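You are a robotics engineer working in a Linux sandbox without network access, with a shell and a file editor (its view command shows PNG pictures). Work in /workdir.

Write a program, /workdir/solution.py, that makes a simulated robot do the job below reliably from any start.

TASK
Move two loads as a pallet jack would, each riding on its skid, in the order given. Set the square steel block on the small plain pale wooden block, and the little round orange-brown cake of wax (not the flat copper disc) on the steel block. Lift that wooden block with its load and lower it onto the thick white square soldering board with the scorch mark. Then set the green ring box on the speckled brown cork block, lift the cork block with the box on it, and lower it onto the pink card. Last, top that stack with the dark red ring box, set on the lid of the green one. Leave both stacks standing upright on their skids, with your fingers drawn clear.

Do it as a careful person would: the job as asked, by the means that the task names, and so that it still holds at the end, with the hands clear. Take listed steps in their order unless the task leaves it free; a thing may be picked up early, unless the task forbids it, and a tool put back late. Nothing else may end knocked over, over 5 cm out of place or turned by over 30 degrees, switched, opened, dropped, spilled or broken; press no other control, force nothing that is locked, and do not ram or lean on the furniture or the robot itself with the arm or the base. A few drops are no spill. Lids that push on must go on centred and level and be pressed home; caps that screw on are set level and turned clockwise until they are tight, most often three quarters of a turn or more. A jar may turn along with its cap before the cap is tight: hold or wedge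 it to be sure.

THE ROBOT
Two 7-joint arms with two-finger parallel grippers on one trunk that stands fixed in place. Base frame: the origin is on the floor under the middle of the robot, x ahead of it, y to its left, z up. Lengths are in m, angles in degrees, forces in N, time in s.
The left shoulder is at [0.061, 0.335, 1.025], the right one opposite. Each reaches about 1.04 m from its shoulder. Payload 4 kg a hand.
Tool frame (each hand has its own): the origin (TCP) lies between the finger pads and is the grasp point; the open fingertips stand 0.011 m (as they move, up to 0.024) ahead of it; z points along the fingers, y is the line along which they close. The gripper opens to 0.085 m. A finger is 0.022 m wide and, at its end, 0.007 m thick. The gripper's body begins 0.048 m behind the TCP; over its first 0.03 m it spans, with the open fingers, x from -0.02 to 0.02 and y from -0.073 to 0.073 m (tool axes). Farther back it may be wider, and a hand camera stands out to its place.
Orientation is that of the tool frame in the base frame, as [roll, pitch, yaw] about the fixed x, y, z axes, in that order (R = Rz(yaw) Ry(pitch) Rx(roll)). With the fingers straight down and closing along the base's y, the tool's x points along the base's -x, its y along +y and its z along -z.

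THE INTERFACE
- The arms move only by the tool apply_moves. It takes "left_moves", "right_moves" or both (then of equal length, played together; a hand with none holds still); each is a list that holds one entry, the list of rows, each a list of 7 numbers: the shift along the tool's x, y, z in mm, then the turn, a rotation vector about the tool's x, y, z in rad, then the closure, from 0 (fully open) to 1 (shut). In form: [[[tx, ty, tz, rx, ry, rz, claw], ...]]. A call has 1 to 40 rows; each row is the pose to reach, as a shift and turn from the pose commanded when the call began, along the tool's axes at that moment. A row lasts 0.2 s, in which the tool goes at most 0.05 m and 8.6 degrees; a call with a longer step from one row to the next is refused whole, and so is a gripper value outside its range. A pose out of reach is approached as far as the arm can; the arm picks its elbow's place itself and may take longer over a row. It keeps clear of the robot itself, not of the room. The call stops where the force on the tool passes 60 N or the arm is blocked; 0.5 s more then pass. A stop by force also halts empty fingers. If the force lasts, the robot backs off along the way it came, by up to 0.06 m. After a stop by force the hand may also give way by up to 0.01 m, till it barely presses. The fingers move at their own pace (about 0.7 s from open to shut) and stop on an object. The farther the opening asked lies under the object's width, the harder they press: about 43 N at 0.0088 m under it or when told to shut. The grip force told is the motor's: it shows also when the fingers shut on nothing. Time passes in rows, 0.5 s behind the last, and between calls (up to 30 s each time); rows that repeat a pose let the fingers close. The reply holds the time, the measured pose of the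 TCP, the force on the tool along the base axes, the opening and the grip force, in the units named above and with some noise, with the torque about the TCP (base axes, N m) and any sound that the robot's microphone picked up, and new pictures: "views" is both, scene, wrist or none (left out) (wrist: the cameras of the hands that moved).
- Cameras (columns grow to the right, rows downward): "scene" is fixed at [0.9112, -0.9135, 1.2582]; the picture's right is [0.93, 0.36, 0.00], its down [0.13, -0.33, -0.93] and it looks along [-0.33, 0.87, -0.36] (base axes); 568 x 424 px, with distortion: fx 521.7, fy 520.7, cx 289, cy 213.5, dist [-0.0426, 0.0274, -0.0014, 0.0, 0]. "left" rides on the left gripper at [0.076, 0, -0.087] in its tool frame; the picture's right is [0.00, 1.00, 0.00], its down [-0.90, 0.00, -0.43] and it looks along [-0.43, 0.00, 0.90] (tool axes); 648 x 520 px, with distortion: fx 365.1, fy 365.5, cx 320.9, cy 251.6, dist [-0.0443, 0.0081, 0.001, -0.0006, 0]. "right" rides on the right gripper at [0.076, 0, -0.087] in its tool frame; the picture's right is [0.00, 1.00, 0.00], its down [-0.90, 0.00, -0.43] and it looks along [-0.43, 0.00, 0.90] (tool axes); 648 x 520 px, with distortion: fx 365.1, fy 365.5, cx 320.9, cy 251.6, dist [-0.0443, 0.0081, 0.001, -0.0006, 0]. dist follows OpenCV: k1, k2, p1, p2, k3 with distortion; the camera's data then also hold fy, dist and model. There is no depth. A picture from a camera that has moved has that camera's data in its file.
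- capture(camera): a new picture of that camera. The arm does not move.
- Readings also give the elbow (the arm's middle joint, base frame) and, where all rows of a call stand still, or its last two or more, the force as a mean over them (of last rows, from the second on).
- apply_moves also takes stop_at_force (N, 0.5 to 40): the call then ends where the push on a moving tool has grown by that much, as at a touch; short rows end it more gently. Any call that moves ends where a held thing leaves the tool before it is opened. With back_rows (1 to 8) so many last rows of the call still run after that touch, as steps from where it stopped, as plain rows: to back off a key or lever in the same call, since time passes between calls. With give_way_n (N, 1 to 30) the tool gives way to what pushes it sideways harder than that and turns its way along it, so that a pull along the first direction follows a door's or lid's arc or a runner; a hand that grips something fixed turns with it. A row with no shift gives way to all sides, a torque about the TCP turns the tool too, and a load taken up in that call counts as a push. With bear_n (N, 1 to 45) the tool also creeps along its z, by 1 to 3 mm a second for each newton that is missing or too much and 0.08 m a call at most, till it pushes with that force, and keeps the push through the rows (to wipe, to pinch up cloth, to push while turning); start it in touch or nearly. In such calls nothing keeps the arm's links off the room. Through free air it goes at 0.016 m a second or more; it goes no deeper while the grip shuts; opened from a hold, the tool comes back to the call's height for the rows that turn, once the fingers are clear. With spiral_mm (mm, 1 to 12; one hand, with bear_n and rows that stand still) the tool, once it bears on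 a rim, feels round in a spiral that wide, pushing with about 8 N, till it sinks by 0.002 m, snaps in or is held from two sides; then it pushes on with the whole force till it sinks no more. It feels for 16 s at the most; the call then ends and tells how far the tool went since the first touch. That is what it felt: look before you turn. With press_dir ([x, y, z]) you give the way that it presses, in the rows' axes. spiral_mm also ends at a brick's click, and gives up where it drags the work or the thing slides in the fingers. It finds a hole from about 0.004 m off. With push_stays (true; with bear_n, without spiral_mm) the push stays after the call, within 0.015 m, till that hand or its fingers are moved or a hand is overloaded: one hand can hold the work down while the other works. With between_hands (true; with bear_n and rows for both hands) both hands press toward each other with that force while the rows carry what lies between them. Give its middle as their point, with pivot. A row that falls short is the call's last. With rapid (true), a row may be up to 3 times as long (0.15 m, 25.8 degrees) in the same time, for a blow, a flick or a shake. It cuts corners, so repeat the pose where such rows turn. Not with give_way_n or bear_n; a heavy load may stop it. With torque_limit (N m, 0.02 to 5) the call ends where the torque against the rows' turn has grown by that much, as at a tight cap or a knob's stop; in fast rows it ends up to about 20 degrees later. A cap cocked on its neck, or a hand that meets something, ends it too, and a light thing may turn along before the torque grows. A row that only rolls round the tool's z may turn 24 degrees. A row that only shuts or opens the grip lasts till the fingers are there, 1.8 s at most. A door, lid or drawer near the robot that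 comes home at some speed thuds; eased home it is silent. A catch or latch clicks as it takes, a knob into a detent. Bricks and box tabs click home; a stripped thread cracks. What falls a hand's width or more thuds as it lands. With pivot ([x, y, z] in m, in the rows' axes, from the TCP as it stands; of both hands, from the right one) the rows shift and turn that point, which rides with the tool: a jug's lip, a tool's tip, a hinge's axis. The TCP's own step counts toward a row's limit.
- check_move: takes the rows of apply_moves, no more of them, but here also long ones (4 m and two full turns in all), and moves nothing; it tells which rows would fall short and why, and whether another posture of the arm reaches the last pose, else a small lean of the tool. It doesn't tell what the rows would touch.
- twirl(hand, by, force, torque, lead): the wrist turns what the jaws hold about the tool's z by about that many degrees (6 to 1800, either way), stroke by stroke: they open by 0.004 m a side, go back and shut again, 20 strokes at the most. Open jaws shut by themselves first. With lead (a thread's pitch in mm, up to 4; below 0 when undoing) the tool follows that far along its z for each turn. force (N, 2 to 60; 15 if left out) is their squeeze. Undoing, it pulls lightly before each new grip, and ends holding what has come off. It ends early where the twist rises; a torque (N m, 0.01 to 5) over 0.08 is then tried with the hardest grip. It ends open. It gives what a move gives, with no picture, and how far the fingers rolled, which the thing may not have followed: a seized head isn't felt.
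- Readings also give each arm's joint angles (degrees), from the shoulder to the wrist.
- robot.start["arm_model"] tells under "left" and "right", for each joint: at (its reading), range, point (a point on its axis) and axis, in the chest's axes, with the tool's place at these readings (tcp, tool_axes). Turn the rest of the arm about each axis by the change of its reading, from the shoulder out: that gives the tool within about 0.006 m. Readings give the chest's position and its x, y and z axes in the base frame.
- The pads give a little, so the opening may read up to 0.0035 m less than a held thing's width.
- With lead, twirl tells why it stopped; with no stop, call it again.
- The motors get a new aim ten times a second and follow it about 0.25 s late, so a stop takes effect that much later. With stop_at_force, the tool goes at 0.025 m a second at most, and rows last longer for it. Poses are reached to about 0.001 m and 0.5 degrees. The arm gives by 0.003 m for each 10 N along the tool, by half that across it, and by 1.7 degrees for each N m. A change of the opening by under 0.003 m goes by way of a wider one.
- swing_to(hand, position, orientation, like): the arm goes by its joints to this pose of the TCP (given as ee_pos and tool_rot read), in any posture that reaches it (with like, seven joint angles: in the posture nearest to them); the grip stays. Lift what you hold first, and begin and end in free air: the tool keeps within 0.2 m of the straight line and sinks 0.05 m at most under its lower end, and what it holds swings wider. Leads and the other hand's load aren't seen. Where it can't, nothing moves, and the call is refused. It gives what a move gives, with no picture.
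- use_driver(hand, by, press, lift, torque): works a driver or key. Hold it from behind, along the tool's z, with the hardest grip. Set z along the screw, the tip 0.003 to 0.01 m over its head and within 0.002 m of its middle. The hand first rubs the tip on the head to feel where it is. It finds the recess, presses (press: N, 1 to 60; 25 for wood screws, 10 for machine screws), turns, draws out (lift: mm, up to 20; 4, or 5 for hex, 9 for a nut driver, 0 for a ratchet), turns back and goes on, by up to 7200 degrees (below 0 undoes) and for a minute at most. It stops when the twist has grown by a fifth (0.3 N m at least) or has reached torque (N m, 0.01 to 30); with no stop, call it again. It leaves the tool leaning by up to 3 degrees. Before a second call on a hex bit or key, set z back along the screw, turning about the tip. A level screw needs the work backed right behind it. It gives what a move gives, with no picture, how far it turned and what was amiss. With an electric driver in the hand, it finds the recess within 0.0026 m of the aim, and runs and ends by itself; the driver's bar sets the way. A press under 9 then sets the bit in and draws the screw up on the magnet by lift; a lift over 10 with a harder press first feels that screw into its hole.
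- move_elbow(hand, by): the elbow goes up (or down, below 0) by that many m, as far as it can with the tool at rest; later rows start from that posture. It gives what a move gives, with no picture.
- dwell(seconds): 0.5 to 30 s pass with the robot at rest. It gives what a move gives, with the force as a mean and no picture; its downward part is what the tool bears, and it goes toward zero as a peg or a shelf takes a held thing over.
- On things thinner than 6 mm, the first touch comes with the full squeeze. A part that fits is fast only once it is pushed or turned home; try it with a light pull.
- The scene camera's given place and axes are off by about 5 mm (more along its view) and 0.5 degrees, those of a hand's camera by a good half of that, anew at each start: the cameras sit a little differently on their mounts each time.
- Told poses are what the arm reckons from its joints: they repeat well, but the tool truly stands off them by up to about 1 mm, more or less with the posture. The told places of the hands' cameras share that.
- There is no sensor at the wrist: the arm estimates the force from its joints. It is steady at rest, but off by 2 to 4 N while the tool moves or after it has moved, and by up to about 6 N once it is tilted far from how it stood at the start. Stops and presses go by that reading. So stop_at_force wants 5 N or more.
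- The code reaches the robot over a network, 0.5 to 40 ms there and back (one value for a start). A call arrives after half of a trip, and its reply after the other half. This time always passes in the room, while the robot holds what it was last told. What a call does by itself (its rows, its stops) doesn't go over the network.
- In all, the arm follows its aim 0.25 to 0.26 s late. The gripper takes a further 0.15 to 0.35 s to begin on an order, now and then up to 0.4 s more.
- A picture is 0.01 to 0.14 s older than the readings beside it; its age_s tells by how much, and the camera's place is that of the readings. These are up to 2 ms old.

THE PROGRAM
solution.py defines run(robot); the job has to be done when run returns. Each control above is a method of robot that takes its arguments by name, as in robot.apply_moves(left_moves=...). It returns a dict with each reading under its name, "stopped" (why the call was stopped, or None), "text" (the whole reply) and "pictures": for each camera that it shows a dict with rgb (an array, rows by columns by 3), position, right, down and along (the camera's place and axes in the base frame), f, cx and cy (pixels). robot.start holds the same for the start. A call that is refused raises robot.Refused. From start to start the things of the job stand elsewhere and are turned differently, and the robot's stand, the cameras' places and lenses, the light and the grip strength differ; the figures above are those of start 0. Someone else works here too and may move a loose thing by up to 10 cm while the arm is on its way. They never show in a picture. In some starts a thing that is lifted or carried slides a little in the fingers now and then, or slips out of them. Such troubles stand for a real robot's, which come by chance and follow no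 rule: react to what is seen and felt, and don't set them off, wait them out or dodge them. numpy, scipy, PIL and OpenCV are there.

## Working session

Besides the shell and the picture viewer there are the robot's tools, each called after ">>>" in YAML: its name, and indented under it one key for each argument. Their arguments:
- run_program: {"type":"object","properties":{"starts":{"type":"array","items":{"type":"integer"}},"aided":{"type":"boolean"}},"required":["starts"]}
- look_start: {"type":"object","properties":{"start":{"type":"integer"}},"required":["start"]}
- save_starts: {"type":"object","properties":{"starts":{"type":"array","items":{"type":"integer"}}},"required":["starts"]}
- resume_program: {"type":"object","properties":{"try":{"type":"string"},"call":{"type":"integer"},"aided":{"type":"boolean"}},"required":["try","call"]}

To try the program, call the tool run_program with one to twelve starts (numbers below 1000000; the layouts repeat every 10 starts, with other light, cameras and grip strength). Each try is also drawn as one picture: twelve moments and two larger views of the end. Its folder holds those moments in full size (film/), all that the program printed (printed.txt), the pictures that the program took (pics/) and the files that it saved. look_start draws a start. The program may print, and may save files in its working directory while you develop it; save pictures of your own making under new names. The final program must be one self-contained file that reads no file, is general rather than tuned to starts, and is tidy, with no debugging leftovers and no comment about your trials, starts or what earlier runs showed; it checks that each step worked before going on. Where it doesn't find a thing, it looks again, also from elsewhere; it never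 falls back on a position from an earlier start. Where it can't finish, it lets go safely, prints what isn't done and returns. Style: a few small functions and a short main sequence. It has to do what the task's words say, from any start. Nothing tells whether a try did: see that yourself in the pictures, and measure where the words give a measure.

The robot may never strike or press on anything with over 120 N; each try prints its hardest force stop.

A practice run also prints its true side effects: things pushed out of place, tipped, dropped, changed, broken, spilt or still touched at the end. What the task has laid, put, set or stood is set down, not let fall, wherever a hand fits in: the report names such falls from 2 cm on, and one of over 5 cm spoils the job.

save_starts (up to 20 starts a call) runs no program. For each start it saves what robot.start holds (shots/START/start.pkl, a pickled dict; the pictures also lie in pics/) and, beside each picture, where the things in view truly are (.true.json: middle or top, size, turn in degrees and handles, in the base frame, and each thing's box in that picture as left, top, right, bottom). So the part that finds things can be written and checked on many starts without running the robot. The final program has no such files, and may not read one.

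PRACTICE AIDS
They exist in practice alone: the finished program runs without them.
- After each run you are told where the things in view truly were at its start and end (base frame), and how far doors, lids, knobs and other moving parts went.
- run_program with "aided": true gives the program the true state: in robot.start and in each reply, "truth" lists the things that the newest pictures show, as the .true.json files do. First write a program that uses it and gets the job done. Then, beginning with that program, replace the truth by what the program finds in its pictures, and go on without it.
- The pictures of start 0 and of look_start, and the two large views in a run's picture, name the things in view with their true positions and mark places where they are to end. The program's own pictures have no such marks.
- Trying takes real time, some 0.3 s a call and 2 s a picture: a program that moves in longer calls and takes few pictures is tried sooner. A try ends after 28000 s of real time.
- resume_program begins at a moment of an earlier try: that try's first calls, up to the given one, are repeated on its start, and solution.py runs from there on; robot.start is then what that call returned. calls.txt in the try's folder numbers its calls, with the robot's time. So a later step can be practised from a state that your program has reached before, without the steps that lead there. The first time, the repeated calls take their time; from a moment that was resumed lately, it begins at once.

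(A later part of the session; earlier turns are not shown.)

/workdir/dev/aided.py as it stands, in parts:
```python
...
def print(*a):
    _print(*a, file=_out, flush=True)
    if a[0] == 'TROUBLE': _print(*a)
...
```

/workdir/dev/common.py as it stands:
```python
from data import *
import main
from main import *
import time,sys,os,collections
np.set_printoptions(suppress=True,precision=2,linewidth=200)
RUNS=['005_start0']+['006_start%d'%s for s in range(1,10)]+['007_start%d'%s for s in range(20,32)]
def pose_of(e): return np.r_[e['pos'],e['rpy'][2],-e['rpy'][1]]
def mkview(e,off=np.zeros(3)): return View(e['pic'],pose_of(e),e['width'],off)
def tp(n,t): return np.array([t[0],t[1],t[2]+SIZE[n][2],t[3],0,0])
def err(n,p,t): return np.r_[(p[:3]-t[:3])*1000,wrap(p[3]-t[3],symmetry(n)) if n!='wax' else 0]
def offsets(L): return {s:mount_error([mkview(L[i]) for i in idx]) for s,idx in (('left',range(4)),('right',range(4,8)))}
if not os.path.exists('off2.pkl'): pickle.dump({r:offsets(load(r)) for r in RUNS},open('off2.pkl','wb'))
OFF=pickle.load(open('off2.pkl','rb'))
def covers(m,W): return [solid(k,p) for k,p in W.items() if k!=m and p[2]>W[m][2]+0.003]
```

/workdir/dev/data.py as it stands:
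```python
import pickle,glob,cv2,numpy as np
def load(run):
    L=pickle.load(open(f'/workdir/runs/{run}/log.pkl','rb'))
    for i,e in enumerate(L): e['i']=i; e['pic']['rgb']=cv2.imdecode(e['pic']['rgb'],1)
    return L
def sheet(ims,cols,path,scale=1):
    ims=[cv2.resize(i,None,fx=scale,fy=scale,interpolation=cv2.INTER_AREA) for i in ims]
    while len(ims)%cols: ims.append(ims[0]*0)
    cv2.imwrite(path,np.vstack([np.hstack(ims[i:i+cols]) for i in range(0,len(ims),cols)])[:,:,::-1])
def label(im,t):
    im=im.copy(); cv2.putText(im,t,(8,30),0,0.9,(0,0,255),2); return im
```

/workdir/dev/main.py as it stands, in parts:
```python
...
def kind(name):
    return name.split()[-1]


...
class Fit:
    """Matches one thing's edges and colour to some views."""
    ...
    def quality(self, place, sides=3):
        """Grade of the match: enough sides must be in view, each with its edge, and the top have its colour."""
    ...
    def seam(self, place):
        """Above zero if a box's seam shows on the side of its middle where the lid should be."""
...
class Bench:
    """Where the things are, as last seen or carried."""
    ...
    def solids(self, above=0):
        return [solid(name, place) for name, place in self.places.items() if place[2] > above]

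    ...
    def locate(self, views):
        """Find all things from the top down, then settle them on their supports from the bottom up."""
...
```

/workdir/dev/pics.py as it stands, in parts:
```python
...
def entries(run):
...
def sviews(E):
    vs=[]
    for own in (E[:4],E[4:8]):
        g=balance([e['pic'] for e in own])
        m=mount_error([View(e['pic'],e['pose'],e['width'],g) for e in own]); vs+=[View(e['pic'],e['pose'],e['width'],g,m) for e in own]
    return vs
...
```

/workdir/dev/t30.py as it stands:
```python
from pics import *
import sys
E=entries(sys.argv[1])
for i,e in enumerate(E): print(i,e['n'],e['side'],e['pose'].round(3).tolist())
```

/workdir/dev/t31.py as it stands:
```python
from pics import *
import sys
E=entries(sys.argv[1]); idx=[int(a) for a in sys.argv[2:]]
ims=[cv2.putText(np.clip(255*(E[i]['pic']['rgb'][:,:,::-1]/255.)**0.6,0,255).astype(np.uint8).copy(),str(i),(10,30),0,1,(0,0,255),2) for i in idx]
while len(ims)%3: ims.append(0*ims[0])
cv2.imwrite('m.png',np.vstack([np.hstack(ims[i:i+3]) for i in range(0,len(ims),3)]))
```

```bash
cd /workdir/dev; python3 t30.py ../runs/033_start508 | tail -9; echo; python3 t30.py ../runs/033_start501 | awk '{printf "%s | ", $0; if (NR%2==0) print ""}'; cat pics.py; ls ../runs/033_start501/film
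```

```text
37 172 right [0.626, -0.494, 1.08, -3.834, 4.914]
38 175 left [0.516, 0.165, 1.139, -0.158, 25.133]
39 177 left [0.686, 0.167, 1.139, 0.273, 25.196]
40 179 left [0.687, 0.445, 1.139, -0.173, 24.801]
41 182 left [0.516, 0.446, 1.138, -0.139, 25.179]
42 184 right [0.516, -0.165, 1.14, 0.007, 25.156]
43 186 right [0.686, -0.166, 1.139, -0.032, 25.11]
44 188 right [0.685, -0.445, 1.141, -0.02, 25.15]
45 190 right [0.516, -0.444, 1.139, 0.045, 25.144]

0 10 left [0.491, 0.14, 1.141, 0.015, 24.775] | 1 13 left [0.661, 0.142, 1.139, 0.323, 25.288] | 
2 15 left [0.662, 0.42, 1.14, -0.22, 25.242] | 3 18 left [0.489, 0.42, 1.14, -0.098, 24.938] | 
4 20 right [0.49, -0.139, 1.138, -0.041, 25.202] | 5 23 right [0.661, -0.14, 1.14, -0.084, 25.196] | 
6 25 right [0.662, -0.42, 1.14, -0.108, 25.104] | 7 28 right [0.491, -0.42, 1.14, 0.166, 24.927] | 
8 32 left [0.542, 0.424, 1.005, 40.375, 5.062] | 9 34 left [0.541, 0.422, 0.903, 40.352, 5.073] | 
10 37 left [0.542, 0.423, 0.874, 40.342, 5.064] | 11 42 left [0.67, 0.289, 0.911, -15.388, 5.432] | 
12 49 left [0.67, 0.289, 1.02, -15.858, 5.17] | 13 54 left [0.792, 0.127, 0.998, -0.259, 20.013] | 
14 57 left [0.821, 0.118, 0.905, -0.126, 19.83] | 15 59 left [0.821, 0.118, 0.882, 0.208, 20.025] | 
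16 64 left [0.667, 0.292, 0.937, -0.54, 20.04] | 17 72 left [0.667, 0.291, 1.047, -0.577, 19.987] | 
18 77 left [0.669, 0.291, 1.005, -15.122, 34.834] | 19 79 left [0.668, 0.29, 0.934, -15.389, 35.285] | 
20 82 left [0.669, 0.289, 0.876, -15.401, 35.305] | 21 87 left [0.748, -0.065, 0.911, -4.2, 35.362] | 
22 94 left [0.748, -0.064, 1.021, -4.514, 35.072] | 23 99 right [0.651, -0.372, 1.014, 14.074, 14.891] | 
24 101 right [0.65, -0.372, 0.93, 14.054, 15.367] | 25 103 right [0.65, -0.372, 0.883, 14.675, 15.049] | 
26 108 right [0.531, 0.129, 0.936, 80.482, 15.359] | 27 120 right [0.528, 0.128, 1.044, 81.015, 15.1] | 
28 125 left [0.53, 0.132, 1.018, -98.716, 15.217] | 29 127 left [0.528, 0.132, 0.964, -98.744, 14.742] | 
30 130 left [0.529, 0.132, 0.889, -98.74, 15.216] | 31 138 left [0.516, 0.166, 1.139, -0.019, 25.11] | 
32 140 left [0.685, 0.166, 1.139, -0.029, 25.104] | 33 142 left [0.685, 0.445, 1.14, -0.005, 25.093] | 
34 144 left [0.516, 0.445, 1.139, 0.037, 25.156] | 35 147 right [0.516, -0.165, 1.139, 0.154, 25.035] | 
36 149 right [0.686, -0.165, 1.14, -0.435, 25.276] | 37 151 right [0.686, -0.445, 1.14, 0.006, 24.972] | 
38 153 right [0.515, -0.445, 1.14, 0.259, 25.017] | 39 157 right [0.522, -0.066, 1.018, 59.038, 5.44] | 
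40 159 right [0.522, -0.064, 0.943, 55.29, 4.906] | 41 161 right [0.522, -0.064, 0.887, 55.375, 5.03] | 
42 166 left [0.466, 0.116, 1.139, -0.033, 25.098] | 43 168 left [0.636, 0.116, 1.139, -0.021, 25.076] | 
44 170 left [0.635, 0.396, 1.14, -0.014, 25.098] | 45 172 left [0.465, 0.395, 1.14, -0.002, 25.15] | 
46 174 right [0.465, -0.115, 1.14, 0.157, 25.288] | 47 177 right [0.636, -0.115, 1.139, -0.093, 24.818] | 
48 179 right [0.635, -0.395, 1.14, 0.142, 25.219] | 49 181 right [0.466, -0.394, 1.14, -0.415, 25.081] | 
50 185 right [0.509, -0.077, 1.016, 56.083, 4.971] | 51 188 left [0.491, 0.141, 1.139, -0.061, 25.104] | 
52 190 left [0.66, 0.141, 1.139, -0.053, 25.087] | 53 192 left [0.66, 0.421, 1.14, -0.005, 25.087] | 
54 195 left [0.491, 0.42, 1.14, -0.005, 25.127] | 55 197 right [0.49, -0.14, 1.139, 0.129, 24.949] | 
56 199 right [0.661, -0.14, 1.141, -0.166, 25.201] | 57 201 right [0.66, -0.42, 1.14, 0.021, 25.322] | 
58 203 right [0.49, -0.42, 1.14, -0.071, 25.093] | 59 206 left [0.516, 0.166, 1.139, -0.013, 25.087] | 
60 208 left [0.686, 0.165, 1.139, -0.078, 25.104] | 61 210 left [0.684, 0.446, 1.139, -0.036, 25.064] | 
62 212 left [0.516, 0.445, 1.14, -0.03, 25.127] | 63 214 right [0.516, -0.164, 1.14, -0.062, 25.098] | 
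64 216 right [0.686, -0.165, 1.14, -0.075, 25.03] | 65 218 right [0.685, -0.445, 1.14, -0.082, 25.03] | 
66 220 right [0.516, -0.445, 1.139, 0.165, 25.316] | 67 224 right [0.519, -0.067, 1.018, 59.417, 20.135] | 
68 226 right [0.517, -0.07, 0.94, 58.106, 20.329] | 69 228 right [0.518, -0.07, 0.888, 58.18, 19.855] | 
70 232 right [0.536, 0.019, 0.937, 25.819, 20.466] | 71 245 right [0.535, 0.019, 1.044, 26.039, 20.249] | 
72 248 left [0.466, 0.115, 1.139, -0.033, 25.087] | 73 250 left [0.636, 0.116, 1.14, -0.059, 25.127] | 
74 253 left [0.635, 0.396, 1.139, -0.029, 25.093] | 75 255 left [0.465, 0.396, 1.14, -0.002, 25.11] | 
76 257 right [0.467, -0.114, 1.139, 0.007, 24.944] | 77 259 right [0.636, -0.115, 1.139, -0.202, 24.898] | 
78 261 right [0.636, -0.395, 1.139, -0.182, 24.892] | 79 263 right [0.466, -0.396, 1.139, 0.33, 25.253] | 
80 267 right [0.556, 0.03, 1.043, 26.014, 10.266] | 81 269 right [0.554, 0.028, 0.959, 26.55, 9.741] | 
82 271 right [0.555, 0.029, 0.914, 26.476, 10.143] | 83 275 right [0.537, 0.019, 0.933, 25.616, 9.597] | 
84 286 right [0.536, 0.019, 1.043, 25.693, 10.314] | 85 290 left [0.538, 0.022, 1.018, -64.616, 15.232] | 
86 292 left [0.536, 0.022, 0.964, -64.679, 14.893] | 87 294 left [0.537, 0.021, 0.888, -64.719, 14.893] | 
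88 302 left [0.492, 0.141, 1.139, -0.076, 25.167] | 89 304 left [0.66, 0.141, 1.139, -0.107, 25.161] | 
90 306 left [0.659, 0.421, 1.14, 0.327, 25.093] | 91 308 left [0.491, 0.422, 1.14, -0.499, 25.023] | 
92 310 right [0.491, -0.139, 1.14, 0.158, 24.972] | 93 312 right [0.661, -0.141, 1.14, 0.021, 25.305] | 
94 314 right [0.66, -0.419, 1.139, -0.348, 25.135] | 95 316 right [0.49, -0.421, 1.14, 0.226, 24.909] | 
96 320 left [0.534, 0.018, 1.046, 28.736, -20.119] | 97 322 left [0.535, 0.019, 0.97, 26.388, -20.126] | 
98 324 left [0.535, 0.019, 0.914, 26.08, -19.745] | 99 328 left [0.515, 0.165, 1.14, 0.101, 25.104] | 
100 330 left [0.685, 0.165, 1.139, -0.224, 24.944] | 101 332 left [0.685, 0.446, 1.14, -0.058, 25.253] | 
102 334 left [0.516, 0.445, 1.139, 0.127, 25.138] | 103 336 right [0.517, -0.165, 1.14, -0.203, 25.004] | 
104 338 right [0.685, -0.164, 1.141, -0.159, 25.416] | 105 341 right [0.685, -0.445, 1.139, -0.045, 25.093] | 
106 343 right [0.516, -0.445, 1.14, -0.006, 25.121] | 107 345 left [0.464, 0.116, 1.139, -0.259, 24.995] | 
108 348 left [0.636, 0.115, 1.139, 0.068, 25.253] | 109 350 left [0.637, 0.396, 1.14, 0.119, 25.184] | 
110 352 left [0.465, 0.395, 1.14, -0.275, 25.004] | 111 354 right [0.466, -0.114, 1.139, 0.123, 25.006] | 
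112 356 right [0.636, -0.116, 1.14, -0.069, 25.167] | 113 358 right [0.635, -0.395, 1.14, -0.1, 25.127] | 
114 360 right [0.466, -0.395, 1.14, 0.136, 24.978] | 115 364 right [0.527, 0.012, 1.045, -63.867, -20.04] | 
116 367 left [0.491, 0.141, 1.138, -0.164, 24.989] | 117 369 left [0.661, 0.141, 1.139, 0.051, 25.116] | 
118 371 left [0.659, 0.421, 1.141, 0.347, 25.32] | 119 373 left [0.491, 0.421, 1.14, -0.112, 25.056] | 
120 375 right [0.49, -0.14, 1.139, 0.435, 25.456] | 121 377 right [0.661, -0.141, 1.139, -0.303, 25.012] | 
122 379 right [0.661, -0.42, 1.141, 0.069, 24.818] | 123 381 right [0.492, -0.42, 1.139, -0.114, 25.058] | 
124 385 right [0.528, 0.016, 1.042, 27.837, 5.323] | 125 387 right [0.528, 0.015, 0.968, 27.364, 4.884] | 
126 389 right [0.528, 0.015, 0.913, 27.373, 5.205] | 127 393 right [0.536, 0.021, 0.93, 27.015, 5.031] | 
128 404 right [0.536, 0.021, 1.043, 27.474, 4.912] | 129 409 left [0.535, 0.025, 1.019, -62.454, 29.974] | 
130 412 left [0.515, 0.166, 1.138, -0.256, 25.006] | 131 414 left [0.686, 0.165, 1.14, -0.02, 24.984] | 
132 416 left [0.685, 0.446, 1.14, -0.004, 25.035] | 133 418 left [0.515, 0.445, 1.138, 0.071, 25.425] | 
134 420 right [0.515, -0.165, 1.14, -0.143, 25.104] | 135 422 right [0.686, -0.165, 1.14, 0.147, 25.05] | 
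136 424 right [0.685, -0.445, 1.139, -0.282, 25.144] | 137 426 right [0.515, -0.445, 1.141, -0.001, 25.076] | 
138 430 right [0.534, 0.022, 1.016, -62.121, 0.18] | 139 432 right [0.535, 0.02, 0.962, -62.63, -0.14] | 
140 434 right [0.536, 0.021, 0.886, -63.105, 0.17] | 141 438 right [0.553, -0.13, 0.918, -24.899, 0.124] | 
142 444 right [0.552, -0.13, 1.018, -25.47, -0.11] | 143 448 right [0.64, -0.508, 1.012, -5.177, 5.286] | 
144 450 right [0.639, -0.507, 0.929, -5.158, 5.124] | 145 452 right [0.64, -0.508, 0.883, -5.187, 5.124] | 
146 457 right [0.552, -0.127, 0.972, -24.805, 5.106] | 147 468 right [0.552, -0.127, 1.08, -25.083, 4.826] | 
148 471 left [0.465, 0.115, 1.139, 0.038, 25.431] | 149 473 left [0.636, 0.116, 1.139, -0.079, 24.949] | 
150 475 left [0.636, 0.395, 1.139, 0.047, 24.858] | 151 477 left [0.466, 0.396, 1.14, -0.22, 25.075] | 
152 479 right [0.465, -0.114, 1.139, -0.145, 25.242] | 153 481 right [0.635, -0.115, 1.139, 0.325, 24.866] | 
154 483 right [0.635, -0.395, 1.14, -0.023, 25.207] | 155 485 right [0.466, -0.396, 1.14, -0.326, 25.017] | 
from common import *
import json
def entries(run):
    out=[]
    for f in sorted(glob.glob(f'/workdir/runs/{run}/pics/*.json')):
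        n,side=os.path.basename(f)[:-5].split('_')
        if n=='000' or side=='scene' or 'true' in side: continue
        p=json.load(open(f)); p['rgb']=cv2.imread(f[:-5]+'.png')[:,:,::-1].copy()
        r,d,a=(np.array(p[k]) for k in ('right','down','along')); s,c=0.4316,0.9021
        x=-c*d-s*a; z=-s*d+c*a; R=Rotation.from_matrix(np.c_[x,r,z]); ang=R.as_euler('xyz',degrees=True)
        pos=np.array(p['position'])-R.apply([0.076,0,-0.087])
        out.append(dict(n=int(n),side=side,pic=p,pose=np.r_[pos,ang[2],-ang[1]],width=0.0851))
    return out
def sviews(E):
    vs=[]
    for own in (E[:4],E[4:8]):
        g=balance([e['pic'] for e in own])
        m=mount_error([View(e['pic'],e['pose'],e['width'],g) for e in own]); vs+=[View(e['pic'],e['pose'],e['width'],g,m) for e in own]
    return vs
def lsurveys(run):
    L=load(run); idx=[i for i,e in enumerate(L) if e['tag'].startswith('survey')][::8]
    for i in idx:
        T=L[i+7]['all']; yield i,L[i:i+8],{n:np.r_[t[:4],0,0] for n,t in T.items()},{n:t[4] for n,t in T.items()}
def show(b,vs):
    for n,p in b.places.items(): print('  ',n,p.round(3).tolist(),'q %.2f'%Fit(n,vs,b.solids(p[2]+0.003)).quality(p))
00_0s.png
01_21s.png
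02_63s.png
03_89s.png
04_111s.png
05_166s.png
06_214s.png
07_351s.png
08_491s.png
09_644s.png
10_914s.png
11_1010s.png
```

```bash
cd /workdir/dev; python3 t31.py 033_start508 39 43 42 && cp m.png m508.png; python3 t31.py 033_start501 30 35 39 40 41 46 50 55 67; sed -n 115,135p ../runs/033_start501/calls.txt
```

```text
115 224.3 s apply_moves
116 224.4 s capture
117 228.1 s apply_moves
118 228.1 s capture
119 230.2 s apply_moves
120 230.2 s capture
121 233.2 s apply_moves
122 233.2 s capture
123 235.3 s apply_moves
124 235.3 s capture
125 265.4 s check_move
126 269.1 s apply_moves
127 269.1 s capture
128 270.8 s apply_moves
129 270.8 s capture
130 274.4 s apply_moves
131 274.5 s capture
132 277.3 s apply_moves
133 281.0 s apply_moves
134 284.3 s apply_moves
135 284.3 s capture
```

View /workdir/dev/m508.png

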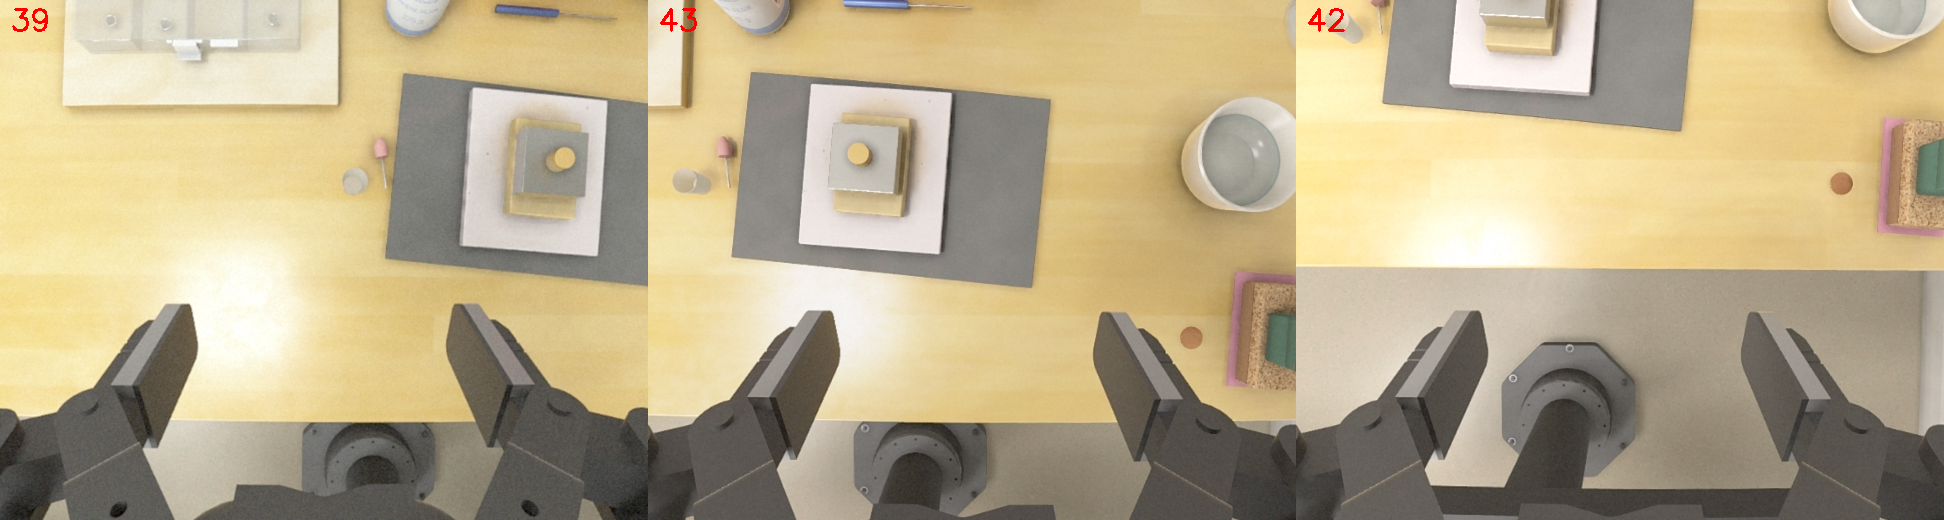

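View /workdir/dev/m.png

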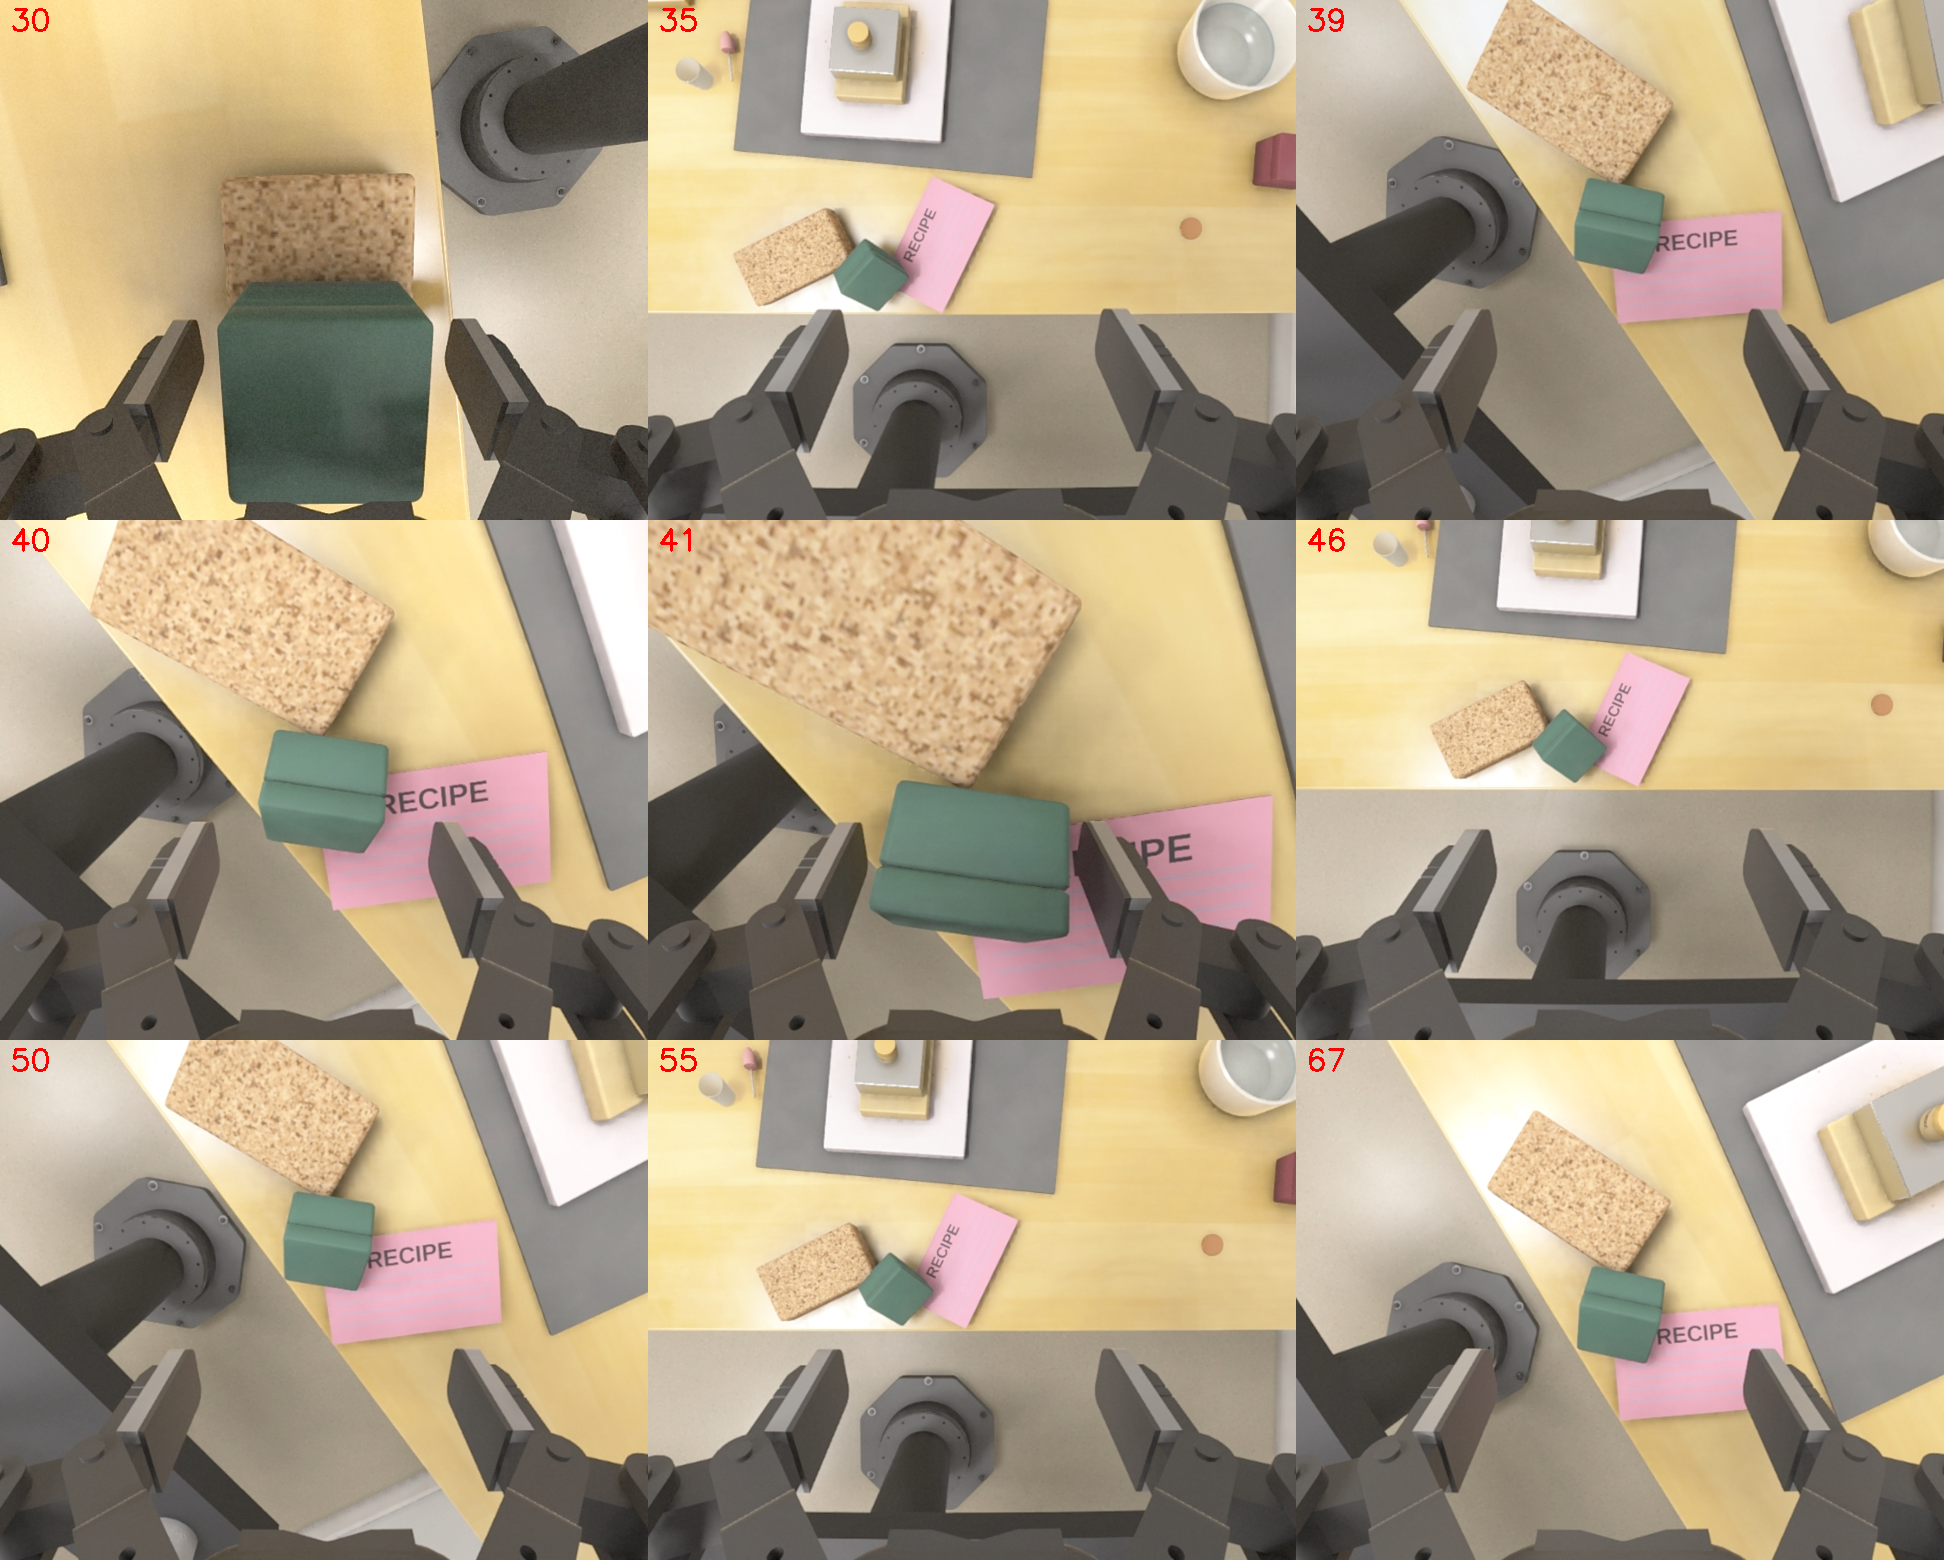

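```bash
cd /workdir/dev; python3 t31.py 033_start501 70 71 80 82 84 87 92 96 98 124 126 129; python3 - <<'EOF'
import cv2
m=cv2.imread('m.png'); cv2.imwrite('m.png',cv2.resize(m,None,fx=0.75,fy=0.75,interpolation=cv2.INTER_AREA))
EOF
```

```text
(no output)
```

View /workdir/dev/m.png

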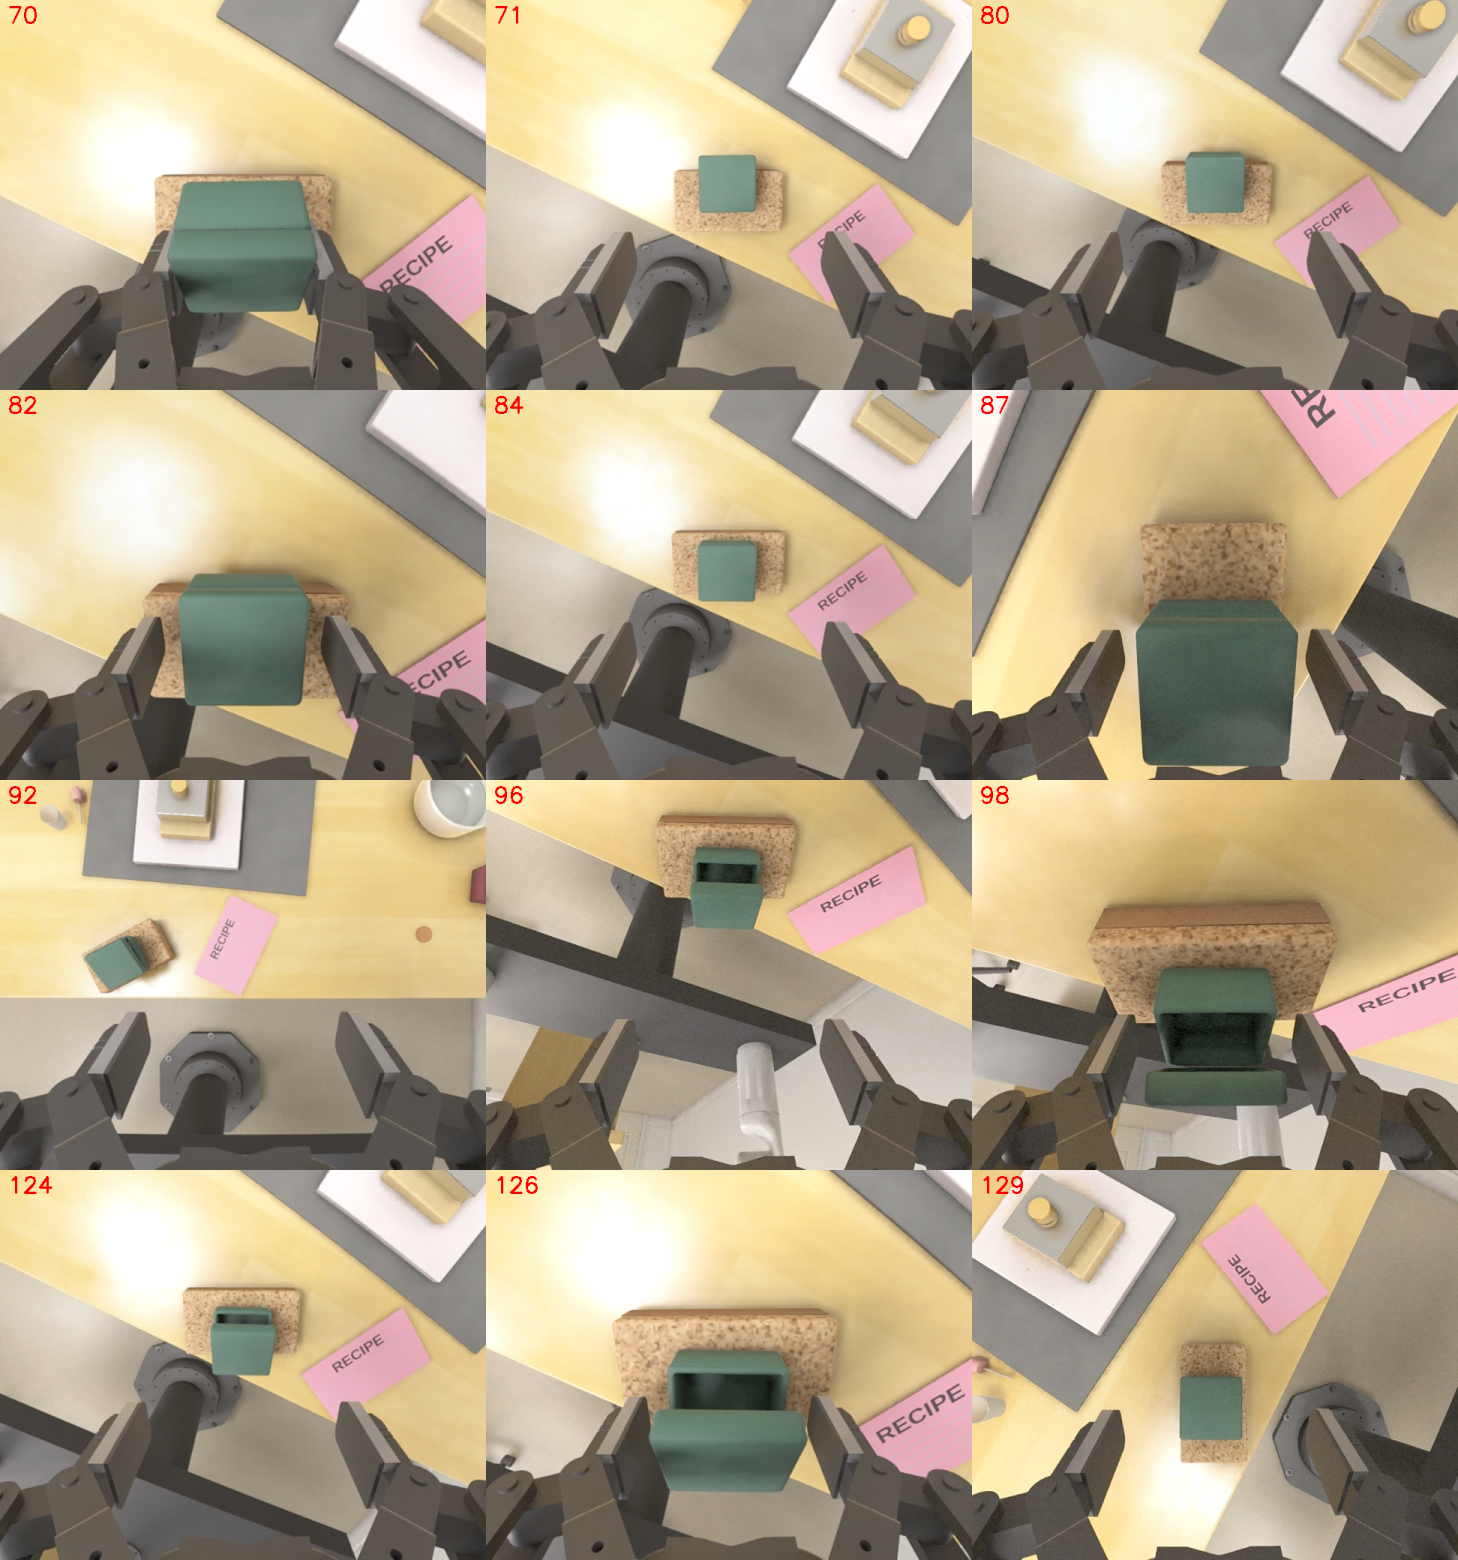

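```bash
cd /workdir/dev; cat common.py | head -30; sed -n 218,250p ../runs/033_start501/calls.txt | tr '\n' ';'; cat > t50.py <<'EOF'
from pics import *
import sys,time
E=entries('033_start501')
b=Bench()
def set_(n,p): b.places[n]=np.array(p,float)
for i in (0,31,42,51,59,72,88,99,107,116,130):
    vs=sviews(E[i:i+8]); t=time.process_time()
    if i==31:
        set_('wood',[0.751,-0.065,0.884,-4,0,0]); set_('steel',[0.75,-0.062,0.903,86,0,0]); set_('wax',[0.75,-0.061,0.917,0,0,0])
        set_('green',[0.53,0.13,0.919,82,0,0])
    if i in (72,88):
        b.places={k:v for k,v in b.places.items() if kind(k)!='green'}
        c=b.places['cork']; set_('green',[c[0],c[1],0.919,c[3],0,0])
    b.locate(vs); print(i,'%.1fs'%(time.process_time()-t))
    for n,p in b.places.items():
        if kind(n) in('green','cork'): 
            f=Fit(n,vs,b.solids(p[2]+0.003))
            print('  ',n,p.round(3).tolist(),'q %.2f'%f.quality(p), 'seam %.3f'%Fit('green',vs).seam(p) if kind(n)=='green' else '')
EOF
python3 t50.py
```

```text
from data import *
import main
from main import *
import time,sys,os,collections
np.set_printoptions(suppress=True,precision=2,linewidth=200)
RUNS=['005_start0']+['006_start%d'%s for s in range(1,10)]+['007_start%d'%s for s in range(20,32)]
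def pose_of(e): return np.r_[e['pos'],e['rpy'][2],-e['rpy'][1]]
def mkview(e,off=np.zeros(3)): return View(e['pic'],pose_of(e),e['width'],off)
def tp(n,t): return np.array([t[0],t[1],t[2]+SIZE[n][2],t[3],0,0])
def err(n,p,t): return np.r_[(p[:3]-t[:3])*1000,wrap(p[3]-t[3],symmetry(n)) if n!='wax' else 0]
def offsets(L): return {s:mount_error([mkview(L[i]) for i in idx]) for s,idx in (('left',range(4)),('right',range(4,8)))}
if not os.path.exists('off2.pkl'): pickle.dump({r:offsets(load(r)) for r in RUNS},open('off2.pkl','wb'))
OFF=pickle.load(open('off2.pkl','rb'))
def covers(m,W): return [solid(k,p) for k,p in W.items() if k!=m and p[2]>W[m][2]+0.003]
218 497.1 s apply_moves;219 497.1 s capture;220 499.2 s apply_moves;221 499.3 s capture;222 502.2 s apply_moves;223 502.2 s capture;224 504.3 s apply_moves;225 504.4 s capture;226 534.4 s check_move;227 538.5 s apply_moves;228 538.5 s capture;229 540.2 s apply_moves;230 540.2 s capture;231 543.4 s apply_moves;232 543.4 s capture;233 545.3 s apply_moves;234 547.0 s apply_moves;235 548.4 s apply_moves;236 548.4 s capture;237 549.6 s apply_moves;238 553.7 s apply_moves;239 555.0 s apply_moves;240 556.8 s apply_moves;241 557.9 s apply_moves;242 559.4 s apply_moves;243 564.9 s apply_moves;244 566.0 s apply_moves;245 567.6 s apply_moves;246 567.6 s capture;247 571.8 s apply_moves;248 572.3 s check_move;249 576.2 s apply_moves;250 576.3 s capture;0 11.8s
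   green [0.653, -0.371, 0.889, 14.125, 0.0, 0.0] q 0.63 seam 0.029
   cork [0.532, 0.13, 0.883, 83.182, 0.0, 0.0] q 0.57 
31 48.1s
   cork [0.54, 0.021, 0.883, 115.313, 0.0, 0.0] q 0.56 
42 32.5s
   cork [0.54, 0.021, 0.883, 115.711, 0.0, 0.0] q 0.51 
51 30.4s
   cork [0.539, 0.02, 0.883, 115.612, 0.0, 0.0] q 0.54 
59 29.0s
   cork [0.54, 0.021, 0.883, 115.711, 0.0, 0.0] q 0.53 
72 31.6s
   green [0.557, 0.031, 0.919, 26.351, 0.0, 0.0] q 0.64 seam 0.032
   cork [0.54, 0.021, 0.883, 115.91, 0.0, 0.0] q 0.48 
88 30.5s
   upturned green [0.524, 0.017, 0.926, 27.627, -15.186, 3.539] q 0.42 seam -0.089
   cork [0.536, 0.022, 0.883, 117.202, 0.0, 0.0] q 0.58 
99 28.8s
   cork [0.535, 0.021, 0.883, 117.799, 0.0, 0.0] q 0.32 
107 29.8s
   upturned green [0.526, 0.016, 0.919, 26.104, 0.0, 0.0] q 0.30 seam 0.052
   cork [0.538, 0.023, 0.883, 117.899, 0.0, 0.0] q 0.45 
116 29.4s
   green [0.523, 0.015, 0.928, 28.132, -23.82, 8.216] q 0.49 seam 0.248
   cork [0.537, 0.022, 0.883, 117.501, 0.0, 0.0] q 0.51 
130 29.9s
   green [0.538, 0.024, 0.919, 27.084, 0.0, 0.0] q 0.48 seam 0.039
   cork [0.536, 0.021, 0.883, 117.103, 0.0, 0.0] q 0.55 
```

```bash
cd /workdir/runs; grep -l "left the tool\|not in the fingers" */printed.txt | while read f; do d=$(dirname $f); echo "$d $(ls $d | tr '\n' ' ') :: $(grep -c 'left the tool' $f) $(grep -c 'not in the fingers' $f)"; done; cat ../dev/hooks.py; cat ../dev/build.sh
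```

```text
008_start20 calls.txt debug.txt film film.png log.pkl map29.png map40.png map56.png map8.png map81.png pics printed.txt solution.py  :: 1 1
009_start40 calls.txt film film.png pics printed.txt solution.py  :: 0 6
010_start43 calls.txt debug.txt film film.png log.pkl map40.png map59.png map8.png pics printed.txt solution.py  :: 1 0
011_start50 calls.txt debug.txt film film.png log.pkl map109.png map120.png map131.png map142.png map19.png map30.png map46.png map57.png map73.png map8.png map87.png map98.png pics printed.txt solution.py  :: 1 5
013_start50 calls.txt debug.txt film film.png log.pkl map103.png map114.png map127.png map140.png map150.png map160.png map170.png map180.png map190.png map24.png map40.png map51.png map64.png map77.png map8.png map90.png pics printed.txt solution.py  :: 0 2
013_start54 calls.txt debug.txt film film.png log.pkl map105.png map122.png map141.png map152.png map163.png map17.png map174.png map184.png map194.png map33.png map49.png map62.png map74.png map8.png map87.png map96.png pics printed.txt solution.py  :: 0 3
014_start50 calls.txt debug.txt film film.png log.pkl map109.png map119.png map129.png map139.png map149.png map159.png map169.png map29.png map40.png map49.png map59.png map69.png map79.png map8.png map89.png map99.png pics printed.txt solution.py  :: 0 1
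014_start54 calls.txt debug.txt film film.png log.pkl map101.png map112.png map120.png map128.png map136.png map144.png map155.png map167.png map29.png map40.png map48.png map57.png map68.png map79.png map8.png map90.png pics printed.txt solution.py  :: 1 5
015_start100 calls.txt film film.png pics printed.txt solution.py  :: 1 0
015_start108 calls.txt film film.png pics printed.txt solution.py  :: 0 1
021_start239 calls.txt debug.txt film film.png log.pkl map19.png map29.png map61.png map8.png map80.png pics printed.txt solution.py  :: 2 0
021_start247 calls.txt debug.txt film film.png log.pkl map110.png map29.png map40.png map52.png map64.png map75.png map8.png pics printed.txt solution.py  :: 1 2
021_start270 calls.txt debug.txt film film.png log.pkl map29.png map64.png map8.png pics printed.txt solution.py  :: 1 0
022_start300 calls.txt film film.png pics printed.txt solution.py  :: 0 1
022_start302 calls.txt film film.png pics printed.txt solution.py  :: 1 0
023_start8317 calls.txt film film.png pics printed.txt solution.py  :: 1 0
027_start403 calls.txt debug.txt film film.png log.pkl map120.png map30.png map42.png map63.png map73.png map8.png map85.png map97.png pics printed.txt solution.py  :: 1 0
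029_start405 calls.txt debug.txt film film.png log.pkl map19.png map41.png map53.png map64.png map8.png map92.png pics printed.txt solution.py  :: 1 1
033_start501 calls.txt film film.png pics printed.txt solution.py  :: 1 1
033_start506 calls.txt film film.png pics printed.txt solution.py  :: 1 0


# ---- development hooks (not part of the final program) ----
import pickle, sys, time
_out = open('debug.txt', 'w'); LOG = []; TRUE = {}; CLOCK = [0]
np.set_printoptions(suppress=True, precision=3, linewidth=220)
def dbg(*a): print('%6.1f' % CLOCK[0], *a, file=_out, flush=True)
def note_truth(r):
    T = r.get('truth') or []
    names = {'steel bench block': 'steel', 'wooden block': 'wood', 'beeswax cake': 'wax', 'sanding block': 'cork', 'index card': 'card', 'soldering board': 'board', 'slate tile': 'slate'}
    for t in T:
        n = names.get(t['name'])
        if t['name'] == 'ring box':
            lids = [(np.linalg.norm(np.subtract(l['centre'], t['centre'])) + (l['centre'][2] < t['centre'][2] - 0.01) * 0.01, l['name'].split()[0]) for l in T if 'ring box lid' in l['name']]
            if lids and min(lids)[0] < 0.04: n = min(lids)[1]
        if n and 'centre' in t:
            TRUE[n] = np.array([*t['centre'][:2], t['centre'][2] - t['size'][2] / 2 + SIZE[n][2], t['yaw'] + 90 * (n in ('board', 'slate')), t['tilt']])
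def versus(n, p):
    if kind(n) not in TRUE: return ''
    t = TRUE[kind(n)]
    return 'err %s %.0f' % (np.round(1000 * (p[:3] - t[:3]), 1), wrap(p[3] - t[3], symmetry(n)) * (n != 'wax')) + (' TILT %d' % t[4] if t[4] > 3 else '')
def hook(cls, name):
    def deco(f):
        old = getattr(cls, name); setattr(cls, name, lambda self, *a, **k: f(old, self, *a, **k))
    return deco
@hook(Arm, 'move')
def _(old, self, *poses, **k):
    r = old(self, *poses, **k); CLOCK[0] = self.reply['clock']; s = self.side
    dbg('   move', s[0], self.pose.round(3), 'off', np.round(1000 * (self.pose - poses[-1])[:3], 1), 'F', self.reply[s + '_contact_force'], 'w', self.width, self.reply[s + '_grasp_force'], 'zmax %.3f' % max(p[2] for p in poses) if len(poses) > 1 else '', (r or '')[:75], [l for l in self.reply['text'].split('\n') if 'heard' in l] or '')
    return r
@hook(Arm, 'grip')
def _(old, self, w):
    old(self, w); dbg('   grip %.4f' % w, self.width, self.reply[self.side + '_grasp_force'], self.reply[self.side + '_contact_force'])
@hook(Arm, 'reaches')
def _(old, self, *p):
    r = old(self, *p)
    if not r: dbg('   unreachable', self.side, p[1], p[4])
    return r
@hook(Arm, 'shot')
def _(old, self):
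    r = self.robot.capture(camera=self.side); note_truth(r)
    pic = dict(r['pictures'][self.side]); pic['rgb'] = cv2.imencode('.png', pic['rgb'])[1]
    f = sys._getframe(2)
    if f.f_code.co_name == 'view': f = f.f_back
    tag = f.f_code.co_name + ' ' + f.f_back.f_code.co_name
    LOG.append(dict(tag=tag, side=self.side, pic=pic, all=dict(TRUE), raw=r.get('truth'), pose=self.pose, width=self.width, mount=self.mount, gains=self.gains, places={k: p.copy() for k, p in BENCHES[-1].places.items()}))
    return r['pictures'][self.side], self.pose, self.width
BENCHES = []
@hook(Bench, '__init__')
def _(old, self): old(self); BENCHES.append(self)
@hook(Bench, 'grade')
def _(old, self, n, view, update=False):
    q = old(self, n, view, update); dbg('  grade', len(LOG) - 1, n, '%.2f' % q, 'upd' * update, versus(n, self.places[n])); return q
@hook(Bench, 'locate')
def _(old, self, views):
    t = time.process_time(); old(self, views); dbg('LOCATE', len(LOG) - 8, '%.0f s' % (time.process_time() - t), 'missing', [n for n in THINGS if n not in self.places], 'undone', [s[0] for s in undone(self)])
    for n, p in self.places.items(): dbg('   found', n, p.round(3), 'q %.2f' % Fit(n, views, self.solids(p[2] + 0.003)).quality(p), versus(n, p))
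    cv2.imwrite('map%d.png' % len(LOG), np.clip((np.maximum(self.heights([]), self.clutter) - BENCH) * 3000, 0, 255).astype(np.uint8).T[::-1, ::-1])
@hook(Fit, 'seam')
def _(old, self, p):
    r = old(self, p); dbg('  SEAM', self.name, '%.3f' % r); return r
@hook(Fit, 'find')
def _(old, self, *a):
    r = old(self, *a)
    if kind(self.name) != self.name or r[0] < 0.42: dbg('  FIND', self.name, '%.2f' % r[0], r[1].round(3))
    return r
@hook(Transfer, 'plan')
def _(old, self, *a):
    r = old(self, *a); dbg('PLAN', self.stack, self.base, self.arm.side, '%.3f' % self.gap, self.pick, self.drop); return r
@hook(Transfer, 'shut_lid')
def _(old, self): dbg('LID'); old(self)
@hook(Trouble, '__init__')
def _(old, self, m): old(self, m); dbg('TROUBLE', m)
_run = run
def run(robot):
    try:
        note_truth(robot.start); _run(robot)
    finally:
        pickle.dump(LOG, open('log.pkl', 'wb'))
#!/bin/sh
cd /workdir/dev && cat main.py "$@" > ../solution.py
```

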